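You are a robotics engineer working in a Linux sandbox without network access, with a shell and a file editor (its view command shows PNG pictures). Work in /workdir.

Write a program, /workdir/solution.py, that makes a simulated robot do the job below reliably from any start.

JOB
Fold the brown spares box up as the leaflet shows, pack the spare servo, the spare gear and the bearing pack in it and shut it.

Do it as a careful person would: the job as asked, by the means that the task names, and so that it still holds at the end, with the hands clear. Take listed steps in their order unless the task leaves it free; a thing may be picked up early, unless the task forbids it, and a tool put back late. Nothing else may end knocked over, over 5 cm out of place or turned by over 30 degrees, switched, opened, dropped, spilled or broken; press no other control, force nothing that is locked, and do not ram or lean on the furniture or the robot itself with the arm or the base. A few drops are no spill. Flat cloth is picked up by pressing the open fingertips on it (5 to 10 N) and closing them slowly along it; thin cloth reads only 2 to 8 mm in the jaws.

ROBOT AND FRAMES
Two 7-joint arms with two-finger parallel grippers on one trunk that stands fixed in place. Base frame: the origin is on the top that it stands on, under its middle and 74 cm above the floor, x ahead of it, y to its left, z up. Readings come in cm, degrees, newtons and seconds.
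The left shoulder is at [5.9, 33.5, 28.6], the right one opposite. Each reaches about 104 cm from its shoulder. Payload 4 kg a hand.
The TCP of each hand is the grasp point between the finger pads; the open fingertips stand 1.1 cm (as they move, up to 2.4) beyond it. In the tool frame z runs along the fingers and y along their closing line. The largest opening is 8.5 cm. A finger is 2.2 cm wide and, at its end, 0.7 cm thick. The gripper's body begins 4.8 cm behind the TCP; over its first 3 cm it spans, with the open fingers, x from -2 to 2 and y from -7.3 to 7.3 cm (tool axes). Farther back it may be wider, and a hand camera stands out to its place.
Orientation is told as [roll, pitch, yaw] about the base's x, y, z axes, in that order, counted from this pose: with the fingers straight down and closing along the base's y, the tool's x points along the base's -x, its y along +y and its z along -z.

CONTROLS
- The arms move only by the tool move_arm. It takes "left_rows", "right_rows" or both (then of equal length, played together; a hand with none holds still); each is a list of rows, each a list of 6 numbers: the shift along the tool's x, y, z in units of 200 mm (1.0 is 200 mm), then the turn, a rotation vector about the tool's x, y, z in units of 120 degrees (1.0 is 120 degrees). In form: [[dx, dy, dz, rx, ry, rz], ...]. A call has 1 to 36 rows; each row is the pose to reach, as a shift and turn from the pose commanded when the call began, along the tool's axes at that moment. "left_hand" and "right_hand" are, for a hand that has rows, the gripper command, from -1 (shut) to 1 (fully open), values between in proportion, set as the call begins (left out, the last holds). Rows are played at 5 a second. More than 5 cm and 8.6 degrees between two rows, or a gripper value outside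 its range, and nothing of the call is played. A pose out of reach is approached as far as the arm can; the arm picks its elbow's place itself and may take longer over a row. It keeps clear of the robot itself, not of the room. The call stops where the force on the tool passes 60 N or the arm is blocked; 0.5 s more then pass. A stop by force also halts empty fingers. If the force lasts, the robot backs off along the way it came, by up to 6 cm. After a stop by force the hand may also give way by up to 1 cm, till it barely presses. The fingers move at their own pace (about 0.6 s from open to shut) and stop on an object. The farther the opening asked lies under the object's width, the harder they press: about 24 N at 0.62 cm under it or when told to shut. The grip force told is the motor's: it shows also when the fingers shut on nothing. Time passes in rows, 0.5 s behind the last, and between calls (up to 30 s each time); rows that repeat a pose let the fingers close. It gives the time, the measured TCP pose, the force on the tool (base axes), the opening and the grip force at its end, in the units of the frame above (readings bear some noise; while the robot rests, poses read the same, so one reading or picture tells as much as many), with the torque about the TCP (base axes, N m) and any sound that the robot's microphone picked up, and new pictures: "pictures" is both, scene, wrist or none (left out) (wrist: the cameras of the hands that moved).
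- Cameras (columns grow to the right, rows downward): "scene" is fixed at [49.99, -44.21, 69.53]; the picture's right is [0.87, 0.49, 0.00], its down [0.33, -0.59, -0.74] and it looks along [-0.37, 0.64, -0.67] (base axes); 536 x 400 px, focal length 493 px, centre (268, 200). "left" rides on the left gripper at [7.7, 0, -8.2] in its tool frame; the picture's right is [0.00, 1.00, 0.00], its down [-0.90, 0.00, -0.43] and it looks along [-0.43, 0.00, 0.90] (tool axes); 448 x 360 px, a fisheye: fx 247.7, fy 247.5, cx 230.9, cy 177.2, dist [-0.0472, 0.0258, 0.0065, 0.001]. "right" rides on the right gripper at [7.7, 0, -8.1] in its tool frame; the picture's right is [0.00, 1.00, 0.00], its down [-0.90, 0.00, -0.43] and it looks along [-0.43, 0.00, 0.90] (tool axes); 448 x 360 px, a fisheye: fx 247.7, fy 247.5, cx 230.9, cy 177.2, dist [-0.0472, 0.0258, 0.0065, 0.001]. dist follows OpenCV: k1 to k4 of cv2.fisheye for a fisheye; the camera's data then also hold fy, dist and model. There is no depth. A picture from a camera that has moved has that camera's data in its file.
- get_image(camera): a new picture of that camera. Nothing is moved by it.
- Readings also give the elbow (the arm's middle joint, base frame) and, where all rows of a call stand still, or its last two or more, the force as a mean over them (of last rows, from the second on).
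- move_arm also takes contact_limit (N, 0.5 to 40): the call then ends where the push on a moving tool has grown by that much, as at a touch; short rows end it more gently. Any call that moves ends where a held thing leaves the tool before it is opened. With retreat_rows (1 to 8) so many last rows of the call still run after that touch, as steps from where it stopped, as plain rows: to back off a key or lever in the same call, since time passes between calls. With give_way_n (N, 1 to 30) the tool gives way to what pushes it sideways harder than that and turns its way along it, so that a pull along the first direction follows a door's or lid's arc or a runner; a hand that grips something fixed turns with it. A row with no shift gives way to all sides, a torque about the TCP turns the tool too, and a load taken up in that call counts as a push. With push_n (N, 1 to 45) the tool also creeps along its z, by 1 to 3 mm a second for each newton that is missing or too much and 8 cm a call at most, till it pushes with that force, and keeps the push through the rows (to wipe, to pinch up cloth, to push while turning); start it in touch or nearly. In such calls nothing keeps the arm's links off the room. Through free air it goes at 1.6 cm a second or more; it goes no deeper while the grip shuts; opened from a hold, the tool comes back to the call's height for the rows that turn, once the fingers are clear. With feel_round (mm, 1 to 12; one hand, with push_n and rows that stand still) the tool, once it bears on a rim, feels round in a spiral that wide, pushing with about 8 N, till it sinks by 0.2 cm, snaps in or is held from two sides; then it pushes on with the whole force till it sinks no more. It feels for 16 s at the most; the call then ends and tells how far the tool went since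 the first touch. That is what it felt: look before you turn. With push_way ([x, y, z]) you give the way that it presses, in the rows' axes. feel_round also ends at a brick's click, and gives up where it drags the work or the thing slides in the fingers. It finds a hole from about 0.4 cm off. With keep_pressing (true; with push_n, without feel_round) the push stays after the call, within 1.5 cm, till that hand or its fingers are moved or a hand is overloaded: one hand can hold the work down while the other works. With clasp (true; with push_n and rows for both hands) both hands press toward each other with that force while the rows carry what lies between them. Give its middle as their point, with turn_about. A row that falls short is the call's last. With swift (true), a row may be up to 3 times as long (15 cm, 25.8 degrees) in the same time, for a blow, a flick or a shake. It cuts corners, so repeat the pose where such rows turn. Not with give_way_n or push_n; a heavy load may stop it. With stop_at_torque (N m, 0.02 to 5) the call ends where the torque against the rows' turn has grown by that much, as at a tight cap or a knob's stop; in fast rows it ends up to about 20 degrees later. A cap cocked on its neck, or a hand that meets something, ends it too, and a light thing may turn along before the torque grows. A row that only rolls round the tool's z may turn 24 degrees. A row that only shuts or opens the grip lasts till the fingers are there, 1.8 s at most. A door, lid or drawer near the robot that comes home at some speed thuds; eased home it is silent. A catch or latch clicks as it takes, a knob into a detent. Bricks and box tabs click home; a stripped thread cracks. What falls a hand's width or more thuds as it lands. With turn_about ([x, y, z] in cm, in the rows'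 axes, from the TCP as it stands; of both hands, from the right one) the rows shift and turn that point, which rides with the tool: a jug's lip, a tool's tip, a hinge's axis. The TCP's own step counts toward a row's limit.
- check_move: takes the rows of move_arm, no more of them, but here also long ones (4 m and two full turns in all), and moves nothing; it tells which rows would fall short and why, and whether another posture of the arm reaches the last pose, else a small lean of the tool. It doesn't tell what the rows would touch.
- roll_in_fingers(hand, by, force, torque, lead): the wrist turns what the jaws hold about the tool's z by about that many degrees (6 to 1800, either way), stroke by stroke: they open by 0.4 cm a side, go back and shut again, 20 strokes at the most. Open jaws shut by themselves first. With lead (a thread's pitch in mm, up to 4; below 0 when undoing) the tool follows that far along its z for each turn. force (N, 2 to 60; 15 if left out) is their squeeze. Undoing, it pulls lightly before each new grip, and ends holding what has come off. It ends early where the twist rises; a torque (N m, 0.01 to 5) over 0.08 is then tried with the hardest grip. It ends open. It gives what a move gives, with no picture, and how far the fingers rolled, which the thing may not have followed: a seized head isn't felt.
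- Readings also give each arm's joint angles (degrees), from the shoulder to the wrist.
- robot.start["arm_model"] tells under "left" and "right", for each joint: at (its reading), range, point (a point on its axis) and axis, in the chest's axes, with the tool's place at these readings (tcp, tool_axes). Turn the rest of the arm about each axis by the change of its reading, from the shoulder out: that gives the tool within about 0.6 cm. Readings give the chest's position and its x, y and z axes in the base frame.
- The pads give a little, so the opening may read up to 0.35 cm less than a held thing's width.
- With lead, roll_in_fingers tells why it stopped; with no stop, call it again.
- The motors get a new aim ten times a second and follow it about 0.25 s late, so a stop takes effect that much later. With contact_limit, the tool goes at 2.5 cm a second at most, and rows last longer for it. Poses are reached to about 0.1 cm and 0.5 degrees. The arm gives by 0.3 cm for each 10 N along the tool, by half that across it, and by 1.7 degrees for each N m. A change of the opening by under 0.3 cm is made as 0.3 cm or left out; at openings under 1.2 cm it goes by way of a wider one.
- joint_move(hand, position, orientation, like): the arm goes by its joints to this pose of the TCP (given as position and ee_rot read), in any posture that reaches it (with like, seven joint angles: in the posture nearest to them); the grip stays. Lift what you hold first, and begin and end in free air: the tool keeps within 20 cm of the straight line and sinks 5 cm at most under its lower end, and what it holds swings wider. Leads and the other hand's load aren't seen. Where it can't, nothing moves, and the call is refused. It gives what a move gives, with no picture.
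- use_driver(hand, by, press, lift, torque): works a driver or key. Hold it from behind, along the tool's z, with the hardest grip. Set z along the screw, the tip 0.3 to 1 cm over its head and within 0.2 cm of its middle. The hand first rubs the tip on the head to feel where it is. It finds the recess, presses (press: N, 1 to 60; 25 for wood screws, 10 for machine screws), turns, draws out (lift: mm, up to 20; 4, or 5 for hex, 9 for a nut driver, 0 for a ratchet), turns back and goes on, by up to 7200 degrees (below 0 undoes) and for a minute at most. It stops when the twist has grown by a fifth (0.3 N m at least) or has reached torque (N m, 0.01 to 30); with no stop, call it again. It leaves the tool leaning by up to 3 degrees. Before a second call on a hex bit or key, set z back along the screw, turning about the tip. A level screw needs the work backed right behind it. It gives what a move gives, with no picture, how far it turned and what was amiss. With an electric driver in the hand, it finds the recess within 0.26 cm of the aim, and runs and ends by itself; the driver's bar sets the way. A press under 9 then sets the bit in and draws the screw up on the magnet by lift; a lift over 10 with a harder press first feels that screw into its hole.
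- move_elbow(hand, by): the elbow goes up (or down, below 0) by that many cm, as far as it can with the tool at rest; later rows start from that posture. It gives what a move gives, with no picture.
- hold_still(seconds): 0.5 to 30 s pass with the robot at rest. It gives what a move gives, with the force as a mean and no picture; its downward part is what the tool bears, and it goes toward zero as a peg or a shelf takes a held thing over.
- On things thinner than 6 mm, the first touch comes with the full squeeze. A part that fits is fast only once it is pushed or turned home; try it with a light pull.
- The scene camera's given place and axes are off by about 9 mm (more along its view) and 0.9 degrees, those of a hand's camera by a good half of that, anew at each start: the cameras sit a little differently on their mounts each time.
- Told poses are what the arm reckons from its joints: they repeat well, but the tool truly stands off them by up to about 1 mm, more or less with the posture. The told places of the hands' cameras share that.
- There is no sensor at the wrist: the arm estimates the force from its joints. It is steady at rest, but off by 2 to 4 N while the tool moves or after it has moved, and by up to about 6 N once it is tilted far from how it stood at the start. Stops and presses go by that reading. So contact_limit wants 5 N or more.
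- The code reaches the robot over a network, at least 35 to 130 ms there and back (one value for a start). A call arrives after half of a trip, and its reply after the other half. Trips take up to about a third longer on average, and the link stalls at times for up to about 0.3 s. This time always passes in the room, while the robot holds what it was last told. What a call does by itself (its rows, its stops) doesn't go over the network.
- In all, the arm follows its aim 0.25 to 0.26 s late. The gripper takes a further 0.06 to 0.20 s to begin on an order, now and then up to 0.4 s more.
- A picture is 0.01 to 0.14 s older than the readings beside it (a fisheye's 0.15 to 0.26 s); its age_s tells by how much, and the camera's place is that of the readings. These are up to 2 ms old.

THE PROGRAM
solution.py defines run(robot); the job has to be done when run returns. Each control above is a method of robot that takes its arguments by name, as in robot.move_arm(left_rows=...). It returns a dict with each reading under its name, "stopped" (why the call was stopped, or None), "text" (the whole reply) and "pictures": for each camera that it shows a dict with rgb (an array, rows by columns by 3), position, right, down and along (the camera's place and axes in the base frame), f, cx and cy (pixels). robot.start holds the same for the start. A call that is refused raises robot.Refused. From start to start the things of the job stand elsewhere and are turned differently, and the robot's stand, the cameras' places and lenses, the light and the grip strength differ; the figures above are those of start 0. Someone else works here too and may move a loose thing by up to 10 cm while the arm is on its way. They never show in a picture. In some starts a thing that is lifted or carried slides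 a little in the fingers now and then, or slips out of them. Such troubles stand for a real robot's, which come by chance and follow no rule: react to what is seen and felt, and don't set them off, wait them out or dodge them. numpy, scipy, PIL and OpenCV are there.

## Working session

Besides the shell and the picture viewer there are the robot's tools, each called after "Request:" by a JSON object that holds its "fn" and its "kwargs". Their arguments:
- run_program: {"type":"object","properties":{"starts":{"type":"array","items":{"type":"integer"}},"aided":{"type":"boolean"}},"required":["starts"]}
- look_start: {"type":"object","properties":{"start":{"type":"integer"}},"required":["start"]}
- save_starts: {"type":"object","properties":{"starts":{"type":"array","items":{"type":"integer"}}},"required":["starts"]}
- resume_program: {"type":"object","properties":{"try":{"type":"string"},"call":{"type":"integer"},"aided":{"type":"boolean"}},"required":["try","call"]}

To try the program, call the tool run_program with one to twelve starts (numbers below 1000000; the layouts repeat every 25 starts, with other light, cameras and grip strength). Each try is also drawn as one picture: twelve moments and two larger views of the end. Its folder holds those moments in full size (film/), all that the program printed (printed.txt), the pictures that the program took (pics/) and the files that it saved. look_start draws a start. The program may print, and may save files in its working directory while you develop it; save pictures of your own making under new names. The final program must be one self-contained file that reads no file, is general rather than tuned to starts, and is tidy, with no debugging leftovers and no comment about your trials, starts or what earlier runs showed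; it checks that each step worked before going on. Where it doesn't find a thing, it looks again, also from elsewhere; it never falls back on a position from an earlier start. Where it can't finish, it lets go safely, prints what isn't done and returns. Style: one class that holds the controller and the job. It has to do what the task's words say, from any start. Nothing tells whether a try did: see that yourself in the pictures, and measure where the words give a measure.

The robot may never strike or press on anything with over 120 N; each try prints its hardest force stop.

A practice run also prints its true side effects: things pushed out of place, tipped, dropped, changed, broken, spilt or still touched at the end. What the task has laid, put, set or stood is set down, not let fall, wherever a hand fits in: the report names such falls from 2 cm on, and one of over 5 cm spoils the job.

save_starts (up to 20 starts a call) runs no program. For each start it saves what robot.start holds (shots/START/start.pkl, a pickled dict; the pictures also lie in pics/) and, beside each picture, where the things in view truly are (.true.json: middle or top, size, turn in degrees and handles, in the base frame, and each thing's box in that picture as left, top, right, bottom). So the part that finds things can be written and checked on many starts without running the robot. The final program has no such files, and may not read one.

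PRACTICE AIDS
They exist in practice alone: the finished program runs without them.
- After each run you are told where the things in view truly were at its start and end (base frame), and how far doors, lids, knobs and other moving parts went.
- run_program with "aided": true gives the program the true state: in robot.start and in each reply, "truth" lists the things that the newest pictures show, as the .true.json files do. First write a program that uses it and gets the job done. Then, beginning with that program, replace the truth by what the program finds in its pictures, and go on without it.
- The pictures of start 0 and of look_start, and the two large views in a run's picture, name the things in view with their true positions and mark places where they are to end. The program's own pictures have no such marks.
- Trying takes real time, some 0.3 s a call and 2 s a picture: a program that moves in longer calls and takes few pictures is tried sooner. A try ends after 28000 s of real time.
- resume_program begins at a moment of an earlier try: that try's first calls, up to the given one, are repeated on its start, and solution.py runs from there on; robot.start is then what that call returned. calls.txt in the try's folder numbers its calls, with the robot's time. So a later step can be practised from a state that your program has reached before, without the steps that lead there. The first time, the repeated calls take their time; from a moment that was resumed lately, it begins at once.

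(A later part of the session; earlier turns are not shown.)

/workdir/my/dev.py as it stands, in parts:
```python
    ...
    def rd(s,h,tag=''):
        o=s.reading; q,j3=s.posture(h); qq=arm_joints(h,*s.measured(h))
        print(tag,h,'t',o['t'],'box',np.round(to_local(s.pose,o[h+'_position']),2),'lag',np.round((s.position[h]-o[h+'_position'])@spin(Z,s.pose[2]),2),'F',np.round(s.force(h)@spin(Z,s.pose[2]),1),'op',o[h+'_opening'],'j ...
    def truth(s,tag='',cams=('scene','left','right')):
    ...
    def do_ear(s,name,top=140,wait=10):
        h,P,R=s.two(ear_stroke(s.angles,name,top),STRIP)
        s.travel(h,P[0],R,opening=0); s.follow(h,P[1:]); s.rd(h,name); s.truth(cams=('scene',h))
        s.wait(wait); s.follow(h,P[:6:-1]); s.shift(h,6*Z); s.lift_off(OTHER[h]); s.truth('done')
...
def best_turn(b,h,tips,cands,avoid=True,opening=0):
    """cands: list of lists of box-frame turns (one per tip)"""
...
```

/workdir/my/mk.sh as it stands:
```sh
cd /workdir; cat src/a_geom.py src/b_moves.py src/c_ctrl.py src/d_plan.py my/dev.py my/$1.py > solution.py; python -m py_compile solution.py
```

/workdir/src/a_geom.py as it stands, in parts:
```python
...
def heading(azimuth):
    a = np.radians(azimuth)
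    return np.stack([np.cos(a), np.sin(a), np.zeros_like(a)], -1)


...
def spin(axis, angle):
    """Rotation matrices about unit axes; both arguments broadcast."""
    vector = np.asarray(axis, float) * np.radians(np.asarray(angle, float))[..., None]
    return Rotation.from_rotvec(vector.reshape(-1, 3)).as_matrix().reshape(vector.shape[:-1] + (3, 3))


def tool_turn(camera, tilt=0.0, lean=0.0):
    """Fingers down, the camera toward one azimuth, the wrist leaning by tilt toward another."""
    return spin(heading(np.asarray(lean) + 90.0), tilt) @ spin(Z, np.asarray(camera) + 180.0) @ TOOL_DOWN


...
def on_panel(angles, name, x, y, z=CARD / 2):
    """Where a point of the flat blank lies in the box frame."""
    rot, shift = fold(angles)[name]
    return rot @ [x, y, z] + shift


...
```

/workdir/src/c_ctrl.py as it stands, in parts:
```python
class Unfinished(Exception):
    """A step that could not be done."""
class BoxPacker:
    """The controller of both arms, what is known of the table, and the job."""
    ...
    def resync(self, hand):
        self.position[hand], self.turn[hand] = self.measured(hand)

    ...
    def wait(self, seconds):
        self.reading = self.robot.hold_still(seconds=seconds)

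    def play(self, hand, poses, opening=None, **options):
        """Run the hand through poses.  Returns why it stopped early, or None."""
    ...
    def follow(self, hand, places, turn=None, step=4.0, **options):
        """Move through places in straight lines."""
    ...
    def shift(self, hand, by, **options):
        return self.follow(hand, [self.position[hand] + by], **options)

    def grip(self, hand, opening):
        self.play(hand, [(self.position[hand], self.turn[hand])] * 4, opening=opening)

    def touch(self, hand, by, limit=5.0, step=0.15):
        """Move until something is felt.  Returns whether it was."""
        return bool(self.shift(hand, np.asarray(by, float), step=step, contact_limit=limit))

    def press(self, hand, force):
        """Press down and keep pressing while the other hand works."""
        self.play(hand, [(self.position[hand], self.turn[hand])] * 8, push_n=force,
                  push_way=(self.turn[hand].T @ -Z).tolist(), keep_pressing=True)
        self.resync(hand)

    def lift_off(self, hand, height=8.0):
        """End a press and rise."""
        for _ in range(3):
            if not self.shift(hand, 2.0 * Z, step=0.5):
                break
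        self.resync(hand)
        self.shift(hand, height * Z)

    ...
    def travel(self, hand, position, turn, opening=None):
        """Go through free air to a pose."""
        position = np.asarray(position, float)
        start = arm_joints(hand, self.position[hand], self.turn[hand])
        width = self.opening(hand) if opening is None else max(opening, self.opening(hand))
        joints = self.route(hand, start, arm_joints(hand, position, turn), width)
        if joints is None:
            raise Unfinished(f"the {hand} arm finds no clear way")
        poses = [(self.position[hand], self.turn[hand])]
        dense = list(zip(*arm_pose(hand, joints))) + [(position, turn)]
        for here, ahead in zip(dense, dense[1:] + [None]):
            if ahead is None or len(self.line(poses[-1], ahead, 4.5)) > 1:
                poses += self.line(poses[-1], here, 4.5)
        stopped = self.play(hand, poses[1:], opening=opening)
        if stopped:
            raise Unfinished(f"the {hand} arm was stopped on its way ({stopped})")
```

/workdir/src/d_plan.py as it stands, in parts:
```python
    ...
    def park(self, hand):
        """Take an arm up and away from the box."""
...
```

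```bash
cd /workdir && cat > my/e24.py <<'E'
def run(robot):
    b=BoxPacker(robot); b.angles={'left front ear':90,'right front ear':90,'front wall':90,'wall top':90,'inner wall':90}; b.truth()
    A,B='left','right'; u=spin(Z,b.pose[2])
    p,R=best_turn(b,B,np.array([[0,-1.5,0.8]]),[tool_turn(c,25,l) for c in(-90,) for l in(-90,-60,-30)],avoid=False)
    b.travel(B,p[0]+6*Z,R[0],opening=0); b.follow(B,[p[0]+Z]); b.touch(B,-3*Z); b.press(B,30); b.rd(B); b.truth()
    ts=np.arange(0,56,5.)
    tips=np.array([on_panel({'back wall':t,'lid flap':95},'lid flap',0,26.79+1.3) for t in ts])
    tilt=np.interp(ts,[0,55],[0,40])
    p,R=best_turn(b,A,tips,[spin(X,tilt)@tool_turn(c,t,0) for c in(0,180) for t in(0,12,24)],opening=0)
    b.travel(A,p[0]+6*Z,R[0],opening=4.5); b.follow(A,[p[0]]); b.grip(A,0); b.rd(A,'grip'); b.truth(cams=('scene',A))
    for k in(3,6,9):
        b.play(A,list(zip(p,R))[k-2 if k<11 else 10:k+1]); b.rd(A,ts[k]); b.truth(cams=('scene',A))
    b.wait(15); b.play(A,list(zip(p,R))[8:4:-1]); b.grip(A,3); b.resync(A); b.shift(A,-5*R[5][:,2]); b.truth('released')
    def tip(t,l=0):
        return on_panel({'back wall':t,'lid':l},'lid',0,26.79-1.2,-1.1)
    t0=b.angles['back wall']; print(t0)
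    ts=np.arange(t0,91,5.)
    c=np.array([on_panel({'back wall':t},'lid',0,26.95,0) for t in [t0,*ts]]); c[0]+=[0,3,0]
    d=heading(90)*np.sin(np.radians(20))+Z*np.cos(np.radians(20)); n=np.array([0,d[2],-d[1]])
    tips=c-2.2*d+1.1*n
    p,R=best_turn(b,A,tips,[spin(X,-20)@tool_turn(c,t,0) for c in(90,-90) for t in(0,12,24)],opening=0)
    b.travel(A,p[0]+4*Z,R[0],opening=0); b.follow(A,p[:2])
    for k in range(2,len(p),3):
        b.follow(A,p[k:k+3]); b.rd(A,k); b.truth(cams=('scene',A))
    b.wait(15); b.follow(A,p[-1:2:-1]); b.shift(A,u@[0,3,4]); b.lift_off(B); b.truth('released')
E
sh my/mk.sh e24
```

```text
(no output)
```

Request:
{"fn": "resume_program", "kwargs": {"try": "runs/033_start22", "call": 394, "aided": true}}

```text
start 22: the program ran to its end; ended at 856 s after 59 calls; force stops 0; side effects: none; picture: runs/035_start22/film.png
truly, at the start (base frame, cm): brown spares box middle [25.5, -21.3, 0.2], turned 12.0 degrees; spare servo middle [25.2, -60.3, 1.0], turned 97.0 degrees; brown spares box inside top [25.4, -21.1, 0.3], turned 12.0 degrees; spare gear middle [26.5, -52.2, 1.0], turned 30.0 degrees; bearing pack middle [26.1, 18.0, 1.1], turned -119.0 degrees; brown spares box inner wall middle [28.7, -36.5, 0.2], turned to 0.0 degrees (shut 90.0, open 0.0); brown spares box right front ear middle [39.4, -28.8, 0.2], turned to -0.0 degrees (shut 90.0, open 0.0); brown spares box wall top middle [28.1, -33.8, 0.2], turned to -0.0 degrees (shut 90.0, open 0.0); brown spares box front wall middle [27.5, -31.1, 0.2], turned to -0.0 degrees (shut 90.0, open 0.0); brown spares box right back ear middle [35.2, -9.0, 0.2], turned to 0.0 degrees (shut 90.0, open 0.0); brown spares box right lid wing middle [32.1,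 0.5, 0.2], turned to 0.0 degrees (shut 90.0, open 0.0); brown spares box right side middle [37.3, -18.8, 0.2], turned to 0.0 degrees (shut 90.0, open 0.0); brown spares box left front ear middle [15.8, -33.8, 0.2], turned to -0.0 degrees (shut 90.0, open 0.0); brown spares box back wall middle [23.4, -11.4, 0.2], turned to -0.0 degrees (shut 90.0, open 0.0); brown spares box lid middle [21.4, -2.1, 0.2], turned to 0.0 degrees (shut 90.0, open 0.0)
truly, at the end (base frame, cm): brown spares box middle [27.5, -10.4, 0.2], turned 10.0 degrees; spare servo middle [25.2, -60.3, 1.0], turned 97.0 degrees; brown spares box inside top [27.5, -10.2, 0.3], turned 10.0 degrees; spare gear middle [26.5, -52.2, 1.0], turned 30.0 degrees; bearing pack middle [25.2, 27.9, 1.1], turned -83.0 degrees; brown spares box lid flap middle [23.2, 15.3, 5.9], turned to 84.0 degrees (shut 90.0, open 0.0); brown spares box wall top middle [28.7, -17.6, 5.0], turned to 90.0 degrees (shut 90.0, open 0.0); brown spares box inner wall middle [28.7, -17.3, 2.6], turned to 89.2 degrees (shut 90.0, open 0.0); brown spares box front wall middle [28.8, -18.0, 2.6], turned to 89.4 degrees (shut 90.0, open 0.0); brown spares box left front ear middle [22.1, -18.7, 2.6], turned to 89.6 degrees (shut 90.0, open 0.0); brown spares box right side middle [37.1, -8.8, 2.6], turned to 89.2 degrees (shut 90.0, open 0.0); brown spares box lid middle [24.3, 8.8, 2.3], turned to 7.6 degrees (shut 90.0, open 0.0); brown spares box left side middle [18.0, -12.0, 2.6], turned to 89.2 degrees (shut 90.0, open 0.0); brown spares box right back ear middle [33.1, -1.6, 2.6], turned to 81.8 degrees (shut 90.0, open 0.0); brown spares box right lid wing middle [33.6, 10.2, 4.1], turned to 81.9 degrees (shut 90.0, open 0.0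); brown spares box left back ear middle [19.3, -3.9, 2.6], turned to 80.6 degrees (shut 90.0, open 0.0)
truly, parts that move: brown spares box inner wall turns from 90 (shut) to 0 (open) degrees: 0 at the start, 0 to 89.2 on the way, 89.2 at the end; brown spares box right front ear turns from 90 (shut) to 0 (open) degrees: -0 at the start, -0 to 89.6 on the way, 89.6 at the end; brown spares box wall top turns from 90 (shut) to 0 (open) degrees: -0 at the start, -0 to 92.1 on the way, 90 at the end; brown spares box front wall turns from 90 (shut) to 0 (open) degrees: -0 at the start, -0 to 89.4 on the way, 89.4 at the end; brown spares box right back ear turns from 90 (shut) to 0 (open) degrees: 0 at the start, 0 to 82.3 on the way, 81.8 at the end; brown spares box right lid wing turns from 90 (shut) to 0 (open) degrees: 0 at the start, 0 to 82 on the way, 81.9 at the end; brown spares box right side turns from 90 (shut) to 0 (open) degrees: 0 at the start, 0 to 89.4 on the way, 89.2 at the end; brown spares box left front ear turns from 90 (shut) to 0 (open) degrees: -0 at the start, -0 to 89.6 on the way, 89.6 at the end
 TRUE [ 27.4 -10.4  10. ] 0 {'inner wall': 87.0, 'left back ear': 80.2, 'left lid wing': 80.8, 'left side': 89.4, 'lid flap': 103.6, 'right back ear': 81.3, 'right lid wing': 82.0, 'right side': 89.4, 'wall top': 92.1}
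best right [ 8.2 24.3  4.2  2. ]
 right t 785.8 box [ 0.89 -1.96  2.63] lag [0. 0. 0.] F [-3.4 -3.2 30.3] op 0.0 j3 2.2 dq 2
 TRUE [ 27.4 -10.4  10. ] 0 {}
best left [ 2.2 14.1 -1.9  2. ]
grip left t 793.5 box [ 0.98 26.73  3.62] lag [-0.01 -0.05 -0.  ] F [-1.   1.8  1.3] op 0.32 j3 -11.8 dq 11
 TRUE [ 27.5 -10.4  10. ] 0 {'lid flap': 90.2}
15.0 left t 794.8 box [ 0.88 25.39  8.53] lag [-0.01 -0.09 -0.07] F [-2.4  2.7  0. ] op 0.32 j3 -6.2 dq 5
 TRUE [ 27.5 -10.4  10. ] 0 {'back wall': 9.4, 'lid': 7.8, 'lid flap': 84.2}
30.0 left t 796.1 box [ 0.86 22.82 12.82] lag [ 0.01 -0.13 -0.02] F [-1.   5.3 -0.6] op 0.29 j3 -4.0 dq 3
 TRUE [ 27.5 -10.4  10. ] 0 {'back wall': 18.9, 'lid': 14.7, 'lid flap': 78.6}
45.0 left t 797.5 box [ 0.86 19.01 16.24] lag [0.01 0.02 0.11] F [-1.7  0.4 -2. ] op 0.29 j3 -2.7 dq 2
 TRUE [ 27.5 -10.4  10. ] 0 {'back wall': 23.8, 'inner wall': 88.9, 'left back ear': 81.1, 'lid': 28.0, 'lid flap': 70.7, 'wall top': 90.2}
released TRUE [ 27.5 -10.4  10. ] 0 {'back wall': 8.3, 'lid': 8.7, 'lid flap': 84.0}
8.3
best left [2.2 4.4 2.9 5. ]
2 left t 827.0 box [ 0.91 26.43  7.27] lag [ 0.05  0.03 -0.02] F [-0.3  0.5 -0.5] op 0.0 j3 0.1 dq 0
 TRUE [ 27.5 -10.4  10. ] 0 {'back wall': 13.2, 'lid': 12.6}
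5 left t 828.2 box [ 0.98 23.9  11.62] lag [-0.01  0.01 -0.03] F [-0.5  2.  -1.4] op 0.0 j3 1.0 dq 1
 TRUE [ 27.5 -10.4  10. ] 0 {'back wall': 21.4, 'lid': 21.7}
8 left t 829.5 box [ 0.92 20.32 15.15] lag [ 0.05  0.01 -0.02] F [0.1 2.5 0.3] op 0.0 j3 0.0 dq 0
 TRUE [ 27.5 -10.4  10. ] 0 {'back wall': 24.9, 'lid': 36.9}
11 left t 830.7 box [ 0.99 15.92 17.66] lag [-0.02  0.03 -0.03] F [-1.9  2.2  0.4] op 0.0 j3 -1.6 dq 1
 TRUE [ 27.5 -10.4  10. ] 0 {'back wall': 26.3, 'left back ear': 82.1, 'lid': 55.3}
14 left t 832.0 box [ 1.01 11.01 18.93] lag [-0.04  0.06 -0.03] F [-0.6  1.6  1.2] op 0.0 j3 -1.3 dq 1
 TRUE [ 27.5 -10.4  10. ] 0 {'back wall': 25.4, 'lid': 69.7, 'lid flap': 86.7}
17 left t 832.9 box [ 1.03  9.32 19.  ] lag [-0.07  0.08  0.04] F [0.5 0.1 0.3] op 0.0 j3 -1.8 dq 1
 TRUE [ 27.5 -10.4  10. ] 0 {'back wall': 6.4, 'left back ear': 80.7, 'lid': 25.4, 'lid flap': 90.5}
released TRUE [ 27.5 -10.4  10. ] 0 {'lid': 7.6, 'lid flap': 84.0}
```

```bash
cd /workdir && python - <<'E'
s=open('my/e24.py').read()
s=s.replace("    A,B='left','right'; u=","    b.do_ear('right back ear',155,15); b.do_ear('left back ear',155,15)\n    b.park('left'); b.park('right')\n    A,B='left','right'; u=")
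open('my/e25.py','w').write(s)
E
sh my/mk.sh e25
```

```text
(no output)
```

Request:
{"fn": "resume_program", "kwargs": {"try": "runs/033_start22", "call": 394, "aided": true}}

```text
start 22: the program ran to its end; ended at 936 s after 93 calls; force stops 0; side effects: none; picture: runs/036_start22/film.png
truly, at the start (base frame, cm): brown spares box middle [25.5, -21.3, 0.2], turned 12.0 degrees; spare servo middle [25.2, -60.3, 1.0], turned 97.0 degrees; brown spares box inside top [25.4, -21.1, 0.3], turned 12.0 degrees; spare gear middle [26.5, -52.2, 1.0], turned 30.0 degrees; bearing pack middle [26.1, 18.0, 1.1], turned -119.0 degrees; brown spares box inner wall middle [28.7, -36.5, 0.2], turned to 0.0 degrees (shut 90.0, open 0.0); brown spares box right front ear middle [39.4, -28.8, 0.2], turned to -0.0 degrees (shut 90.0, open 0.0); brown spares box wall top middle [28.1, -33.8, 0.2], turned to -0.0 degrees (shut 90.0, open 0.0); brown spares box front wall middle [27.5, -31.1, 0.2], turned to -0.0 degrees (shut 90.0, open 0.0); brown spares box right back ear middle [35.2, -9.0, 0.2], turned to 0.0 degrees (shut 90.0, open 0.0); brown spares box right lid wing middle [32.1, 0.5, 0.2], turned to 0.0 degrees (shut 90.0, open 0.0); brown spares box right side middle [37.3, -18.8, 0.2], turned to 0.0 degrees (shut 90.0, open 0.0); brown spares box left front ear middle [15.8, -33.8, 0.2], turned to -0.0 degrees (shut 90.0, open 0.0); brown spares box back wall middle [23.4, -11.4, 0.2], turned to -0.0 degrees (shut 90.0, open 0.0); brown spares box lid middle [21.4, -2.1, 0.2], turned to 0.0 degrees (shut 90.0, open 0.0)
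truly, at the end (base frame, cm): brown spares box middle [28.4, -16.5, 0.2], turned 11.0 degrees; spare servo middle [25.2, -60.3, 1.0], turned 97.0 degrees; brown spares box inside top [28.4, -16.3, 0.3], turned 11.0 degrees; spare gear middle [26.5, -52.2, 1.0], turned 30.0 degrees; bearing pack middle [25.2, 27.9, 1.1], turned -83.0 degrees; brown spares box lid flap middle [23.2, 9.1, 5.9], turned to 84.0 degrees (shut 90.0, open 0.0); brown spares box wall top middle [29.9, -23.7, 5.0], turned to 90.2 degrees (shut 90.0, open 0.0); brown spares box inner wall middle [29.8, -23.3, 2.6], turned to 89.0 degrees (shut 90.0, open 0.0); brown spares box front wall middle [29.9, -24.0, 2.6], turned to 89.4 degrees (shut 90.0, open 0.0); brown spares box right side middle [37.9, -14.6, 2.6], turned to 89.2 degrees (shut 90.0, open 0.0); brown spares box lid middle [24.6, 2.5, 2.3], turned to 7.7 degrees (shut 90.0, open 0.0); brown spares box left front ear middle [23.3, -25.0, 2.6], turned to 89.6 degrees (shut 90.0, open 0.0); brown spares box left side middle [18.9, -18.4, 2.6], turned to 89.2 degrees (shut 90.0, open 0.0); brown spares box right back ear middle [33.8, -7.5, 2.6], turned to 81.8 degrees (shut 90.0, open 0.0); brown spares box right lid wing middle [33.9, 4.3, 4.1], turned to 81.9 degrees (shut 90.0, open 0.0); brown spares box left back ear middle [20.0, -10.3, 2.6], turned to 80.6 degrees (shut 90.0, open 0.0)
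truly, parts that move: brown spares box inner wall turns from 90 (shut) to 0 (open) degrees: 0 at the start, 0 to 89 on the way, 89 at the end; brown spares box right front ear turns from 90 (shut) to 0 (open) degrees: -0 at the start, -0 to 89.6 on the way, 89.6 at the end; brown spares box wall top turns from 90 (shut) to 0 (open) degrees: -0 at the start, -0 to 92.1 on the way, 90.2 at the end; brown spares box front wall turns from 90 (shut) to 0 (open) degrees: -0 at the start, -0 to 89.4 on the way, 89.4 at the end; brown spares box right back ear turns from 90 (shut) to 0 (open) degrees: 0 at the start, 0 to 107.3 on the way, 81.8 at the end; brown spares box right lid wing turns from 90 (shut) to 0 (open) degrees: 0 at the start, 0 to 82 on the way, 81.9 at the end; brown spares box right side turns from 90 (shut) to 0 (open) degrees: 0 at the start, 0 to 89.4 on the way, 89.2 at the end; brown spares box left front ear turns from 90 (shut) to 0 (open) degrees: -0 at the start, -0 to 89.6 on the way, 89.6 at the end
[0. 0. 0.] F [-4.2 -2.1 31.8] op 0.0 j3 -7.9 dq 7
left back ear left t 830.5 box [-6.71  4.11  4.21] lag [-0.01  0.   -0.03] F [-0.   1.4  0.5] op 0.0 j3 -13.9 dq 15
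 TRUE [ 28.4 -16.4  11. ] 0 {'left back ear': 99.4}
done TRUE [ 28.4 -16.4  11. ] 0 {'left back ear': 80.8}
best right [ 8.3 22.4  4.2  2. ]
 right t 870.2 box [ 0.94 -1.94  2.63] lag [0. 0. 0.] F [-0.3 -1.7 30.1] op 0.0 j3 0.8 dq 1
 TRUE [ 28.4 -16.4  11. ] 0 {}
best left [ 0.4  5.  -0.5  0. ]
grip left t 876.4 box [-1.000e-02  2.671e+01  3.760e+00] lag [ 0.01 -0.04  0.07] F [-1.2  1.3  0.2] op 0.32 j3 -3.3 dq 6
 TRUE [ 28.4 -16.5  11. ] 0 {'lid flap': 90.1}
15.0 left t 877.9 box [ 0.04 25.47  8.58] lag [-0.02 -0.13  0.08] F [-1.   1.5 -1.4] op 0.29 j3 -1.9 dq 2
 TRUE [ 28.4 -16.5  11. ] 0 {'back wall': 9.4, 'lid': 7.3, 'lid flap': 84.2}
30.0 left t 879.1 box [ 0.06 22.88 12.93] lag [-0.04 -0.19  0.06] F [ 0.1  2.  -0.3] op 0.29 j3 -1.2 dq 1
 TRUE [ 28.4 -16.5  11. ] 0 {'back wall': 19.8, 'lid': 13.3, 'lid flap': 78.9}
45.0 left t 880.4 box [ 0.09 19.05 16.39] lag [-0.07 -0.05  0.13] F [ 1.6  1.2 -3. ] op 0.29 j3 -0.5 dq 0
 TRUE [ 28.4 -16.5  11. ] 0 {'back wall': 25.0, 'inner wall': 88.8, 'left back ear': 81.6, 'lid': 26.2, 'lid flap': 71.4, 'wall top': 90.4}
released TRUE [ 28.4 -16.5  11. ] 0 {'back wall': 7.9, 'left back ear': 80.7, 'lid': 9.0, 'lid flap': 84.0}
7.9
best left [3.5 6.3 3.4 5. ]
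2 left t 906.9 box [ 1.   26.49  7.1 ] lag [-0.03  0.03  0.02] F [-0.3  0.7 -1.6] op 0.0 j3 -32.8 dq 29
 TRUE [ 28.4 -16.5  11. ] 0 {'back wall': 12.9, 'lid': 12.5}
5 left t 908.2 box [ 1.03 23.96 11.52] lag [-0.06  0.03 -0.03] F [-3.2  1.3 -1.1] op 0.0 j3 -33.8 dq 25
 TRUE [ 28.4 -16.5  11. ] 0 {'back wall': 21.4, 'lid': 21.3}
8 left t 909.4 box [ 1.03 20.44 15.06] lag [-0.06 -0.   -0.01] F [ 0.4  2.4 -0.6] op 0.0 j3 -34.0 dq 26
 TRUE [ 28.4 -16.5  11. ] 0 {'lid': 36.5}
11 left t 910.7 box [ 0.96 16.04 17.56] lag [0.01 0.03 0.02] F [-0.3  1.8 -1.1] op 0.0 j3 -33.4 dq 25
 TRUE [ 28.4 -16.5  11. ] 0 {'back wall': 26.1, 'lid': 55.1}
14 left t 911.9 box [ 1.   11.16 18.88] lag [-0.03  0.04  0.  ] F [-1.4  1.7  0.9] op 0.0 j3 -32.2 dq 23
 TRUE [ 28.4 -16.5  11. ] 0 {'back wall': 25.0, 'left back ear': 82.0, 'lid': 69.7, 'lid flap': 86.8}
17 left t 912.8 box [ 0.92  9.45 18.97] lag [0.05 0.08 0.06] F [-1.6  0.7 -1.1] op 0.0 j3 -31.8 dq 22
 TRUE [ 28.4 -16.5  11. ] 0 {'back wall': 6.5, 'left back ear': 80.7, 'lid': 25.8, 'lid flap': 90.8}
released TRUE [ 28.4 -16.5  11. ] 0 {'lid': 7.7, 'lid flap': 84.0}
```

```bash
cd /workdir && head -14 runs/036_start22/printed.txt | cut -c1-220; ls runs/036_start22/pics | tr '\n' ' ' | cut -c1-600
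```

```text
 TRUE [ 27.4 -10.4  10. ] 0 {'inner wall': 87.0, 'left back ear': 80.2, 'left lid wing': 80.8, 'left side': 89.4, 'lid flap': 103.6, 'right back ear': 81.3, 'right lid wing': 82.0, 'right side': 89.4, 'wall top': 92.1}
plan 1.1 left [ 0.71 -0.71  0.  ] [ 0.  0. -1.] hold [  4.8 -15.    2.9] [ 0.94 -0.   -0.34] [-0.34  0.   -0.94]
hold right t 783.8 box [  4.75 -14.93   2.58] lag [0. 0. 0.] F [-4.5 -1.4 30.7] op 0.0 j3 -9.9 dq 9
right back ear left t 795.1 box [6.75 4.14 4.16] lag [-0.04 -0.03  0.02] F [-3.   0.6 -0.4] op 0.0 j3 -12.9 dq 14
 TRUE [ 28.1 -13.1   4. ] 0 {'right back ear': 107.2}
done TRUE [ 28.1 -13.1   4. ] 0 {'right back ear': 81.8}
plan 3.7 left [ 0.71 -0.71  0.  ] [ 0.  0. -1.] hold [  4.8 -15.    2.9] [ 0.94 -0.   -0.34] [-0.34  0.   -0.94]
hold right t 824.2 box [  4.88 -15.06   2.58] lag [0. 0. 0.] F [-4.2 -2.1 31.8] op 0.0 j3 -7.9 dq 7
left back ear left t 830.5 box [-6.71  4.11  4.21] lag [-0.01  0.   -0.03] F [-0.   1.4  0.5] op 0.0 j3 -13.9 dq 15
 TRUE [ 28.4 -16.4  11. ] 0 {'left back ear': 99.4}
done TRUE [ 28.4 -16.4  11. ] 0 {'left back ear': 80.8}
best right [ 8.3 22.4  4.2  2. ]
 right t 870.2 box [ 0.94 -1.94  2.63] lag [0. 0. 0.] F [-0.3 -1.7 30.1] op 0.0 j3 0.8 dq 1
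 TRUE [ 28.4 -16.4  11. ] 0 {}
452_right.json 452_right.png 453_scene.json 453_scene.png 454_left.json 454_left.png 455_right.json 455_right.png 462_scene.json 462_scene.png 463_left.json 463_left.png 469_scene.json 469_scene.png 470_left.json 470_left.png 471_right.json 471_right.png 478_scene.json 478_scene.png 479_left.json 479_left.png 485_scene.json 485_scene.png 486_left.json 486_left.png 487_right.json 487_right.png 494_scene.json 494_scene.png 495_left.json 495_left.png 496_right.json 496_right.png 500_scene.json 500_scene.png 501_left.json 501_left.png 503_scene.json 503_scene.png 504_left.json 504_left.png 506_sce
```

```bash
cd /workdir && sed -i 's/^STRIP=.*/STRIP=[(x,y) for x in(-4,4) for y in(-3,3,15,21)]/' my/dev.py && sh my/mk.sh e25
```

```text
(no output)
```

Request:
{"fn": "resume_program", "kwargs": {"try": "runs/033_start22", "call": 394, "aided": true}}

```text
start 22: the program ran to its end; ended at 958 s after 93 calls; force stops 0; side effects: none; picture: runs/037_start22/film.png
truly, at the start (base frame, cm): brown spares box middle [25.5, -21.3, 0.2], turned 12.0 degrees; spare servo middle [25.2, -60.3, 1.0], turned 97.0 degrees; brown spares box inside top [25.4, -21.1, 0.3], turned 12.0 degrees; spare gear middle [26.5, -52.2, 1.0], turned 30.0 degrees; bearing pack middle [26.1, 18.0, 1.1], turned -119.0 degrees; brown spares box inner wall middle [28.7, -36.5, 0.2], turned to 0.0 degrees (shut 90.0, open 0.0); brown spares box right front ear middle [39.4, -28.8, 0.2], turned to -0.0 degrees (shut 90.0, open 0.0); brown spares box wall top middle [28.1, -33.8, 0.2], turned to -0.0 degrees (shut 90.0, open 0.0); brown spares box front wall middle [27.5, -31.1, 0.2], turned to -0.0 degrees (shut 90.0, open 0.0); brown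 spares box right back ear middle [35.2, -9.0, 0.2], turned to 0.0 degrees (shut 90.0, open 0.0); brown spares box right lid wing middle [32.1, 0.5, 0.2], turned to 0.0 degrees (shut 90.0, open 0.0); brown spares box right side middle [37.3, -18.8, 0.2], turned to 0.0 degrees (shut 90.0, open 0.0); brown spares box left front ear middle [15.8, -33.8, 0.2], turned to -0.0 degrees (shut 90.0, open 0.0); brown spares box back wall middle [23.4, -11.4, 0.2], turned to -0.0 degrees (shut 90.0, open 0.0); brown spares box lid middle [21.4, -2.1, 0.2], turned to 0.0 degrees (shut 90.0, open 0.0)
truly, at the end (base frame, cm): brown spares box middle [27.5, -10.5, 0.2], turned 9.0 degrees; spare servo middle [25.2, -60.3, 1.0], turned 97.0 degrees; brown spares box inside top [27.5, -10.3, 0.3], turned 9.0 degrees; spare gear middle [26.5, -52.2, 1.0], turned 30.0 degrees; bearing pack middle [25.2, 27.9, 1.1], turned -83.0 degrees; brown spares box wall top middle [28.7, -17.7, 4.9], turned to 91.8 degrees (shut 90.0, open 0.0); brown spares box lid flap middle [24.1, 10.4, 14.0], turned to 84.7 degrees (shut 90.0, open 0.0); brown spares box inner wall middle [28.6, -17.3, 2.6], turned to 87.4 degrees (shut 90.0, open 0.0); brown spares box front wall middle [28.8, -18.0, 2.6], turned to 89.4 degrees (shut 90.0, open 0.0); brown spares box lid middle [24.8, 6.2, 7.8], turned to 0.4 degrees (shut 90.0, open 0.0); brown spares box right side middle [37.1, -8.9, 2.6], turned to 89.4 degrees (shut 90.0, open 0.0); brown spares box left side middle [18.0, -12.0, 2.6], turned to 89.4 degrees (shut 90.0, open 0.0); brown spares box left back ear middle [19.5, -4.8, 2.6], turned to 98.5 degrees (shut 90.0, open 0.0); brown spares box right back ear middle [33.2, -2.1, 2.6], turned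 to 89.5 degrees (shut 90.0, open 0.0); brown spares box back wall middle [26.0, -1.1, 1.7], turned to 39.7 degrees (shut 90.0, open 0.0); brown spares box right lid wing middle [34.3, 6.8, 9.4], turned to 81.9 degrees (shut 90.0, open 0.0)
truly, parts that move: brown spares box inner wall turns from 90 (shut) to 0 (open) degrees: 0 at the start, 0 to 87.4 on the way, 87.4 at the end; brown spares box right front ear turns from 90 (shut) to 0 (open) degrees: -0 at the start, -0 to 89.6 on the way, 89.6 at the end; brown spares box wall top turns from 90 (shut) to 0 (open) degrees: -0 at the start, -0 to 92.1 on the way, 91.8 at the end; brown spares box front wall turns from 90 (shut) to 0 (open) degrees: -0 at the start, -0 to 89.4 on the way, 89.4 at the end; brown spares box right back ear turns from 90 (shut) to 0 (open) degrees: 0 at the start, 0 to 150 on the way, 89.5 at the end; brown spares box right lid wing turns from 90 (shut) to 0 (open) degrees: 0 at the start, 0 to 82 on the way, 81.9 at the end; brown spares box right side turns from 90 (shut) to 0 (open) degrees: 0 at the start, 0 to 89.4 on the way, 89.4 at the end; brown spares box left front ear turns from 90 (shut) to 0 (open) degrees: -0 at the start, -0 to 89.6 on the way, 89.6 at the end
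 -26.1 dq 21
right back ear right t 804.6 box [6.35 4.17 4.12] lag [ 0.36 -0.06  0.06] F [-0.6  0.8 -0.5] op 0.0 j3 -10.2 dq 13
 TRUE [ 27.4 -10.4  10. ] 0 {'right back ear': 150.0}
done TRUE [ 27.5 -10.4  10. ] 0 {'right back ear': 89.6}
plan 9.3 right [ 1. -0.  0.] [ 0.  0. -1.] hold [ 4.8 21.   2.9] [ 0.94 -0.   -0.34] [-0.34  0.   -0.94]
hold left t 843.2 box [ 4.85 20.99  2.84] lag [0. 0. 0.] F [-3.1  2.4 30. ] op 0.0 j3 -12.9 dq 12
left back ear right t 853.0 box [-7.36  4.12  4.21] lag [ 0.65 -0.   -0.03] F [ 1.5  0.6 -0.2] op 0.0 j3 -12.7 dq 23
 TRUE [ 27.5 -10.5  10. ] 0 {'left back ear': 164.1}
done TRUE [ 27.5 -10.5  10. ] 0 {'left back ear': 98.5}
best right [ 8.2 24.4  4.2  2. ]
 right t 892.5 box [ 0.33 -2.    2.64] lag [0. 0. 0.] F [-1.6 -1.5 29.7] op 0.0 j3 -3.0 dq 3
 TRUE [ 27.5 -10.5  10. ] 0 {}
best left [ 2.6 13.9 -1.5  2. ]
grip left t 898.3 box [ 0.83 26.79  3.67] lag [ 0.14 -0.12 -0.05] F [-2.7 -0.1  0.1] op 0.29 j3 -12.4 dq 12
 TRUE [ 27.5 -10.5  10. ] 0 {'lid flap': 90.1}
15.0 left t 899.6 box [ 0.86 25.49  8.5 ] lag [ 0.11 -0.21 -0.04] F [-2.5  1.7 -0.7] op 0.29 j3 -7.0 dq 5
 TRUE [ 27.5 -10.5  10. ] 0 {'lid': 7.1, 'lid flap': 84.3}
30.0 left t 900.8 box [ 0.86 22.87 12.86] lag [ 0.1  -0.2  -0.06] F [-2.5  2.4  0.9] op 0.29 j3 -4.7 dq 3
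 TRUE [ 27.5 -10.5  10. ] 0 {'lid': 13.1, 'lid flap': 79.0}
45.0 left t 902.1 box [ 0.86 19.21 16.5 ] lag [ 0.11 -0.2  -0.15] F [-4.4  4.5  3.3] op 0.29 j3 -3.3 dq 2
 TRUE [ 27.5 -10.5   9. ] 0 {'back wall': 34.1, 'lid': 14.5, 'lid flap': 74.8}
released TRUE [ 27.5 -10.5   9. ] 0 {'back wall': 11.4, 'lid': -1.0, 'lid flap': 84.5}
11.4
best left [3.7 5.9 3.1 2. ]
2 left t 930.3 box [ 0.98 26.    8.14] lag [-0.01  0.03  0.06] F [ 0.1  1.9 -0.9] op 0.0 j3 7.3 dq 5
 TRUE [ 27.5 -10.5   9. ] 0 {'back wall': 23.1, 'lid': 3.9}
5 left t 931.6 box [ 1.01 23.27 12.33] lag [-0.04 -0.02  0.07] F [-1.5  1.5 -0.7] op 0.0 j3 8.1 dq 6
 TRUE [ 27.5 -10.5   9. ] 0 {'back wall': 34.0, 'lid': 9.3}
8 left t 932.8 box [ 1.03 19.4  15.76] lag [-0.06  0.08 -0.02] F [-1.7  1.6 -1. ] op 0.0 j3 7.4 dq 6
 TRUE [ 27.5 -10.5   9. ] 0 {'back wall': 48.3, 'lid': 11.1}
11 left t 934.1 box [ 1.08 14.85 17.88] lag [-0.11  0.12  0.11] F [-1.9 -0.3 -0.4] op 0.0 j3 6.0 dq 4
 TRUE [ 27.5 -10.5   9. ] 0 {'back wall': 64.1}
14 left t 935.4 box [ 1.05  9.94 18.9 ] lag [-0.08  0.1   0.1 ] F [-0.2  1.4 -1.6] op 0.0 j3 4.7 dq 3
 TRUE [ 27.5 -10.5   9. ] 0 {'back wall': 81.8}
released TRUE [ 27.5 -10.5   9. ] 0 {'back wall': 39.7, 'lid': 0.4}
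```

```bash
cd /workdir && awk '$2>866 && $2<895' runs/037_start22/calls.txt; python - <<'E'
s=open('src/c_ctrl.py').read()
s=s.replace("""            raise Unfinished(f"the {hand} arm was stopped on its way ({stopped})")
""","""            raise Unfinished(f"the {hand} arm was stopped on its way ({stopped})")
        self.resync(hand)
        self.follow(hand, [position], turn)
""")
open('src/c_ctrl.py','w').write(s)
E
cat > my/e26.py <<'E'
def run(robot):
    b=BoxPacker(robot); b.angles={'left front ear':90,'right front ear':90,'front wall':90,'wall top':90,'inner wall':90}; b.truth()
    A,B='left','right'; u=spin(Z,b.pose[2])
    p,R=best_turn(b,B,np.array([[0,-1.5,0.8]]),[tool_turn(c,25,l) for c in(-90,) for l in(-90,-60,-30)],avoid=False)
    b.travel(B,p[0]+6*Z,R[0],opening=0); b.follow(B,[p[0]+Z]); b.touch(B,-3*Z); b.press(B,30); b.rd(B); b.truth()
    ts=np.arange(0,91,5.)
    g=np.array([on_panel({'back wall':t,'right lid wing':90},'right lid wing',9.2+2.6,22.5) for t in ts])
    tilt=np.interp(ts,[0,90],[-10,35]); turns=spin(X,tilt)@tool_turn(90)
    p,R=best_turn(b,A,g+turns[:,:,2]*1.1,[spin(X,tilt)@tool_turn(c) for c in(90,-90)],opening=0)
    b.travel(A,p[0]+6*Z,R[0],opening=3.5); b.follow(A,[p[0]]); b.grip(A,0.05); b.rd(A,'grip'); print(b.reading[A+'_finger_force']); b.truth(cams=('scene',A))
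    for k in range(3,19,3):
        b.play(A,list(zip(p,R))[k-2:k+1]); b.rd(A,ts[k]); b.truth(cams=('scene',A))
    b.wait(15); b.play(A,list(zip(p,R))[17:9:-1]); b.grip(A,2.5); b.resync(A); b.shift(A,-5*R[10][:,2]); b.lift_off(B); b.truth('released')
E
sh my/mk.sh e26
```

```text
425 868.6 s hold_still
426 871.8 s move_arm
427 872.9 s move_arm
428 874.2 s move_arm
429 875.2 s move_arm
430 875.2 s get_image
431 875.3 s get_image
432 875.3 s get_image
433 878.0 s move_arm
434 883.2 s move_arm
435 886.7 s move_arm
436 887.7 s move_arm
437 890.3 s move_arm
438 892.5 s move_arm
439 892.5 s get_image
440 892.6 s get_image
441 892.6 s get_image
```

Request:
{"fn": "resume_program", "kwargs": {"try": "runs/037_start22", "call": 434, "aided": true}}

```text
start 22: the program crashed; ended at 923 s after 37 calls; force stops 0; side effects: spares box is still touched; spares box right dust is still touched; picture: runs/038_start22/film.png
truly, at the start (base frame, cm): brown spares box middle [25.5, -21.3, 0.2], turned 12.0 degrees; spare servo middle [25.2, -60.3, 1.0], turned 97.0 degrees; brown spares box inside top [25.4, -21.1, 0.3], turned 12.0 degrees; spare gear middle [26.5, -52.2, 1.0], turned 30.0 degrees; bearing pack middle [26.1, 18.0, 1.1], turned -119.0 degrees; brown spares box inner wall middle [28.7, -36.5, 0.2], turned to 0.0 degrees (shut 90.0, open 0.0); brown spares box right front ear middle [39.4, -28.8, 0.2], turned to -0.0 degrees (shut 90.0, open 0.0); brown spares box wall top middle [28.1, -33.8, 0.2], turned to -0.0 degrees (shut 90.0, open 0.0); brown spares box front wall middle [27.5, -31.1, 0.2], turned to -0.0 degrees (shut 90.0, open 0.0); brown spares box right back ear middle [35.2, -9.0, 0.2], turned to 0.0 degrees (shut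 90.0, open 0.0); brown spares box right lid wing middle [32.1, 0.5, 0.2], turned to 0.0 degrees (shut 90.0, open 0.0); brown spares box right side middle [37.3, -18.8, 0.2], turned to 0.0 degrees (shut 90.0, open 0.0); brown spares box left front ear middle [15.8, -33.8, 0.2], turned to -0.0 degrees (shut 90.0, open 0.0); brown spares box back wall middle [23.4, -11.4, 0.2], turned to -0.0 degrees (shut 90.0, open 0.0); brown spares box lid middle [21.4, -2.1, 0.2], turned to 0.0 degrees (shut 90.0, open 0.0)
truly, at the end (base frame, cm): brown spares box middle [27.5, -10.5, 0.1], turned 10.0 degrees; spare servo middle [25.2, -60.3, 1.0], turned 97.0 degrees; brown spares box inside top [27.5, -10.3, 0.3], turned 10.0 degrees; spare gear middle [26.5, -52.2, 1.0], turned 30.0 degrees; brown spares box right lid wing middle [34.7, 2.1, 12.1], turned to 89.7 degrees (shut 90.0, open 0.0); brown spares box inner wall middle [28.6, -17.4, 2.6], turned to 87.3 degrees (shut 90.0, open 0.0); brown spares box front wall middle [28.8, -18.1, 2.6], turned to 89.4 degrees (shut 90.0, open 0.0); brown spares box wall top middle [28.7, -17.8, 4.9], turned to 91.9 degrees (shut 90.0, open 0.0); brown spares box right side middle [37.0, -8.9, 2.6], turned to 89.4 degrees (shut 90.0, open 0.0); brown spares box lid flap middle [25.1, 3.4, 17.8], turned to 103.5 degrees (shut 90.0, open 0.0); brown spares box back wall middle [26.0, -2.1, 2.4], turned to 67.9 degrees (shut 90.0, open 0.0); brown spares box lid middle [25.4, 2.1, 11.0], turned to -5.1 degrees (shut 90.0, open 0.0); brown spares box left side middle [17.9, -12.1, 2.6], turned to 89.4 degrees (shut 90.0, open 0.0); brown spares box right back ear middle [33.1, -2.1, 2.6], turned to 89.5 degrees (shut 90.0, open 0.0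); brown spares box left back ear middle [19.4, -4.9, 2.6], turned to 98.5 degrees (shut 90.0, open 0.0); brown spares box left lid wing middle [16.2, -1.0, 12.1], turned to 80.7 degrees (shut 90.0, open 0.0)
truly, parts that move: brown spares box inner wall turns from 90 (shut) to 0 (open) degrees: 0 at the start, 0 to 87.3 on the way, 87.3 at the end; brown spares box right front ear turns from 90 (shut) to 0 (open) degrees: -0 at the start, -0 to 89.6 on the way, 89.6 at the end; brown spares box wall top turns from 90 (shut) to 0 (open) degrees: -0 at the start, -0 to 92.1 on the way, 91.9 at the end; brown spares box front wall turns from 90 (shut) to 0 (open) degrees: -0 at the start, -0 to 89.4 on the way, 89.4 at the end; brown spares box right back ear turns from 90 (shut) to 0 (open) degrees: 0 at the start, 0 to 150 on the way, 89.5 at the end; brown spares box right lid wing turns from 90 (shut) to 0 (open) degrees: 0 at the start, 0 to 90.3 on the way, 89.7 at the end; brown spares box right side turns from 90 (shut) to 0 (open) degrees: 0 at the start, 0 to 89.4 on the way, 89.4 at the end; brown spares box left front ear turns from 90 (shut) to 0 (open) degrees: -0 at the start, -0 to -0 on the way, -0 at the end
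l': 87.2, 'left back ear': 98.5, 'left lid wing': 80.7, 'left side': 89.4, 'right back ear': 89.5, 'right side': 89.4, 'wall top': 92.0}
best left [-9.9  1.5 -9.3  1. ]
grip left t 900.5 box [ 9.27 22.8   3.97] lag [-0.07 -0.07  0.04] F [0.1 0.5 0.4] op 0.29 j3 -18.2 dq 57
34.8
 TRUE [ 27.5 -10.5  10. ] 0 {'right lid wing': 90.3}
15.0 left t 901.8 box [ 9.17 21.7   7.52] lag [ 0.03 -0.32  0.26] F [ 0.9  3.9 -4.7] op 0.29 j3 -14.2 dq 14
 TRUE [ 27.4 -10.4  10. ] 0 {'back wall': 18.1, 'lid': -6.2}
30.0 left t 903.0 box [ 9.23 19.5  10.91] lag [ 0.05 -0.52  0.19] F [-0.4  6.2 -3.7] op 0.29 j3 -12.8 dq 10
 TRUE [ 27.4 -10.4  10. ] 0 {'back wall': 32.6}
45.0 left t 904.3 box [ 9.24 16.5  13.66] lag [ 0.04 -0.58  0.08] F [-0.9  7.7  1.6] op 0.29 j3 -12.1 dq 9
 TRUE [ 27.4 -10.5  10. ] 0 {'back wall': 47.9}
60.0 left t 905.6 box [ 9.27 12.91 15.62] lag [ 0.03 -0.54 -0.11] F [-2.1  8.   5.4] op 0.29 j3 -11.2 dq 7
 TRUE [ 27.4 -10.5  10. ] 0 {'back wall': 63.1}
SHORT ['left hand out of reach, approached as far as the arm can: row 2 (row 2: the arm would meet the other arm; short by 1.3 cm and 2.0 degrees)']
75.0 left t 906.6 box [ 9.3 11.4 16.1] lag [0. 0. 0.] F [-2.1  8.1  7.4] op 0.29 j3 -10.8 dq 7
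 TRUE [ 27.4 -10.5  10. ] 0 {'back wall': 68.7}
SHORT ['left hand out of reach, approached as far as the arm can: row 1 (row 1: the arm would meet the other arm; short by 4.4 cm and 6.0 degrees)']
90.0 left t 907.5 box [ 9.32 11.39 16.1 ] lag [0. 0. 0.] F [-1.9  7.8  7.2] op 0.29 j3 -10.9 dq 6
 TRUE [ 27.4 -10.5  10. ] 0 {}
Traceback (most recent call last):
  File "solution.py", line 633, in run
    b.wait(15); b.play(A,list(zip(p,R))[17:9:-1]); b.grip(A,2.5); b.resync(A); b.shift(A,-5*R[10][:,2]); b.lift_off(B); b.truth('released')
                ~~~~~~^^^^^^^^^^^^^^^^^^^^^^^^^^^
  File "solution.py", line 351, in play
    self.reading = self.robot.move_arm(**{hand + "_rows": np.array(rows).tolist()}, **options)
                   ~~~~~~~~~~~~~~~~~~~^^^^^^^^^^^^^^^^^^^^^^^^^^^^^^^^^^^^^^^^^^^^^^^^^^^^^^^^
Refused: row 1 steps farther than a row can; nothing moved
```

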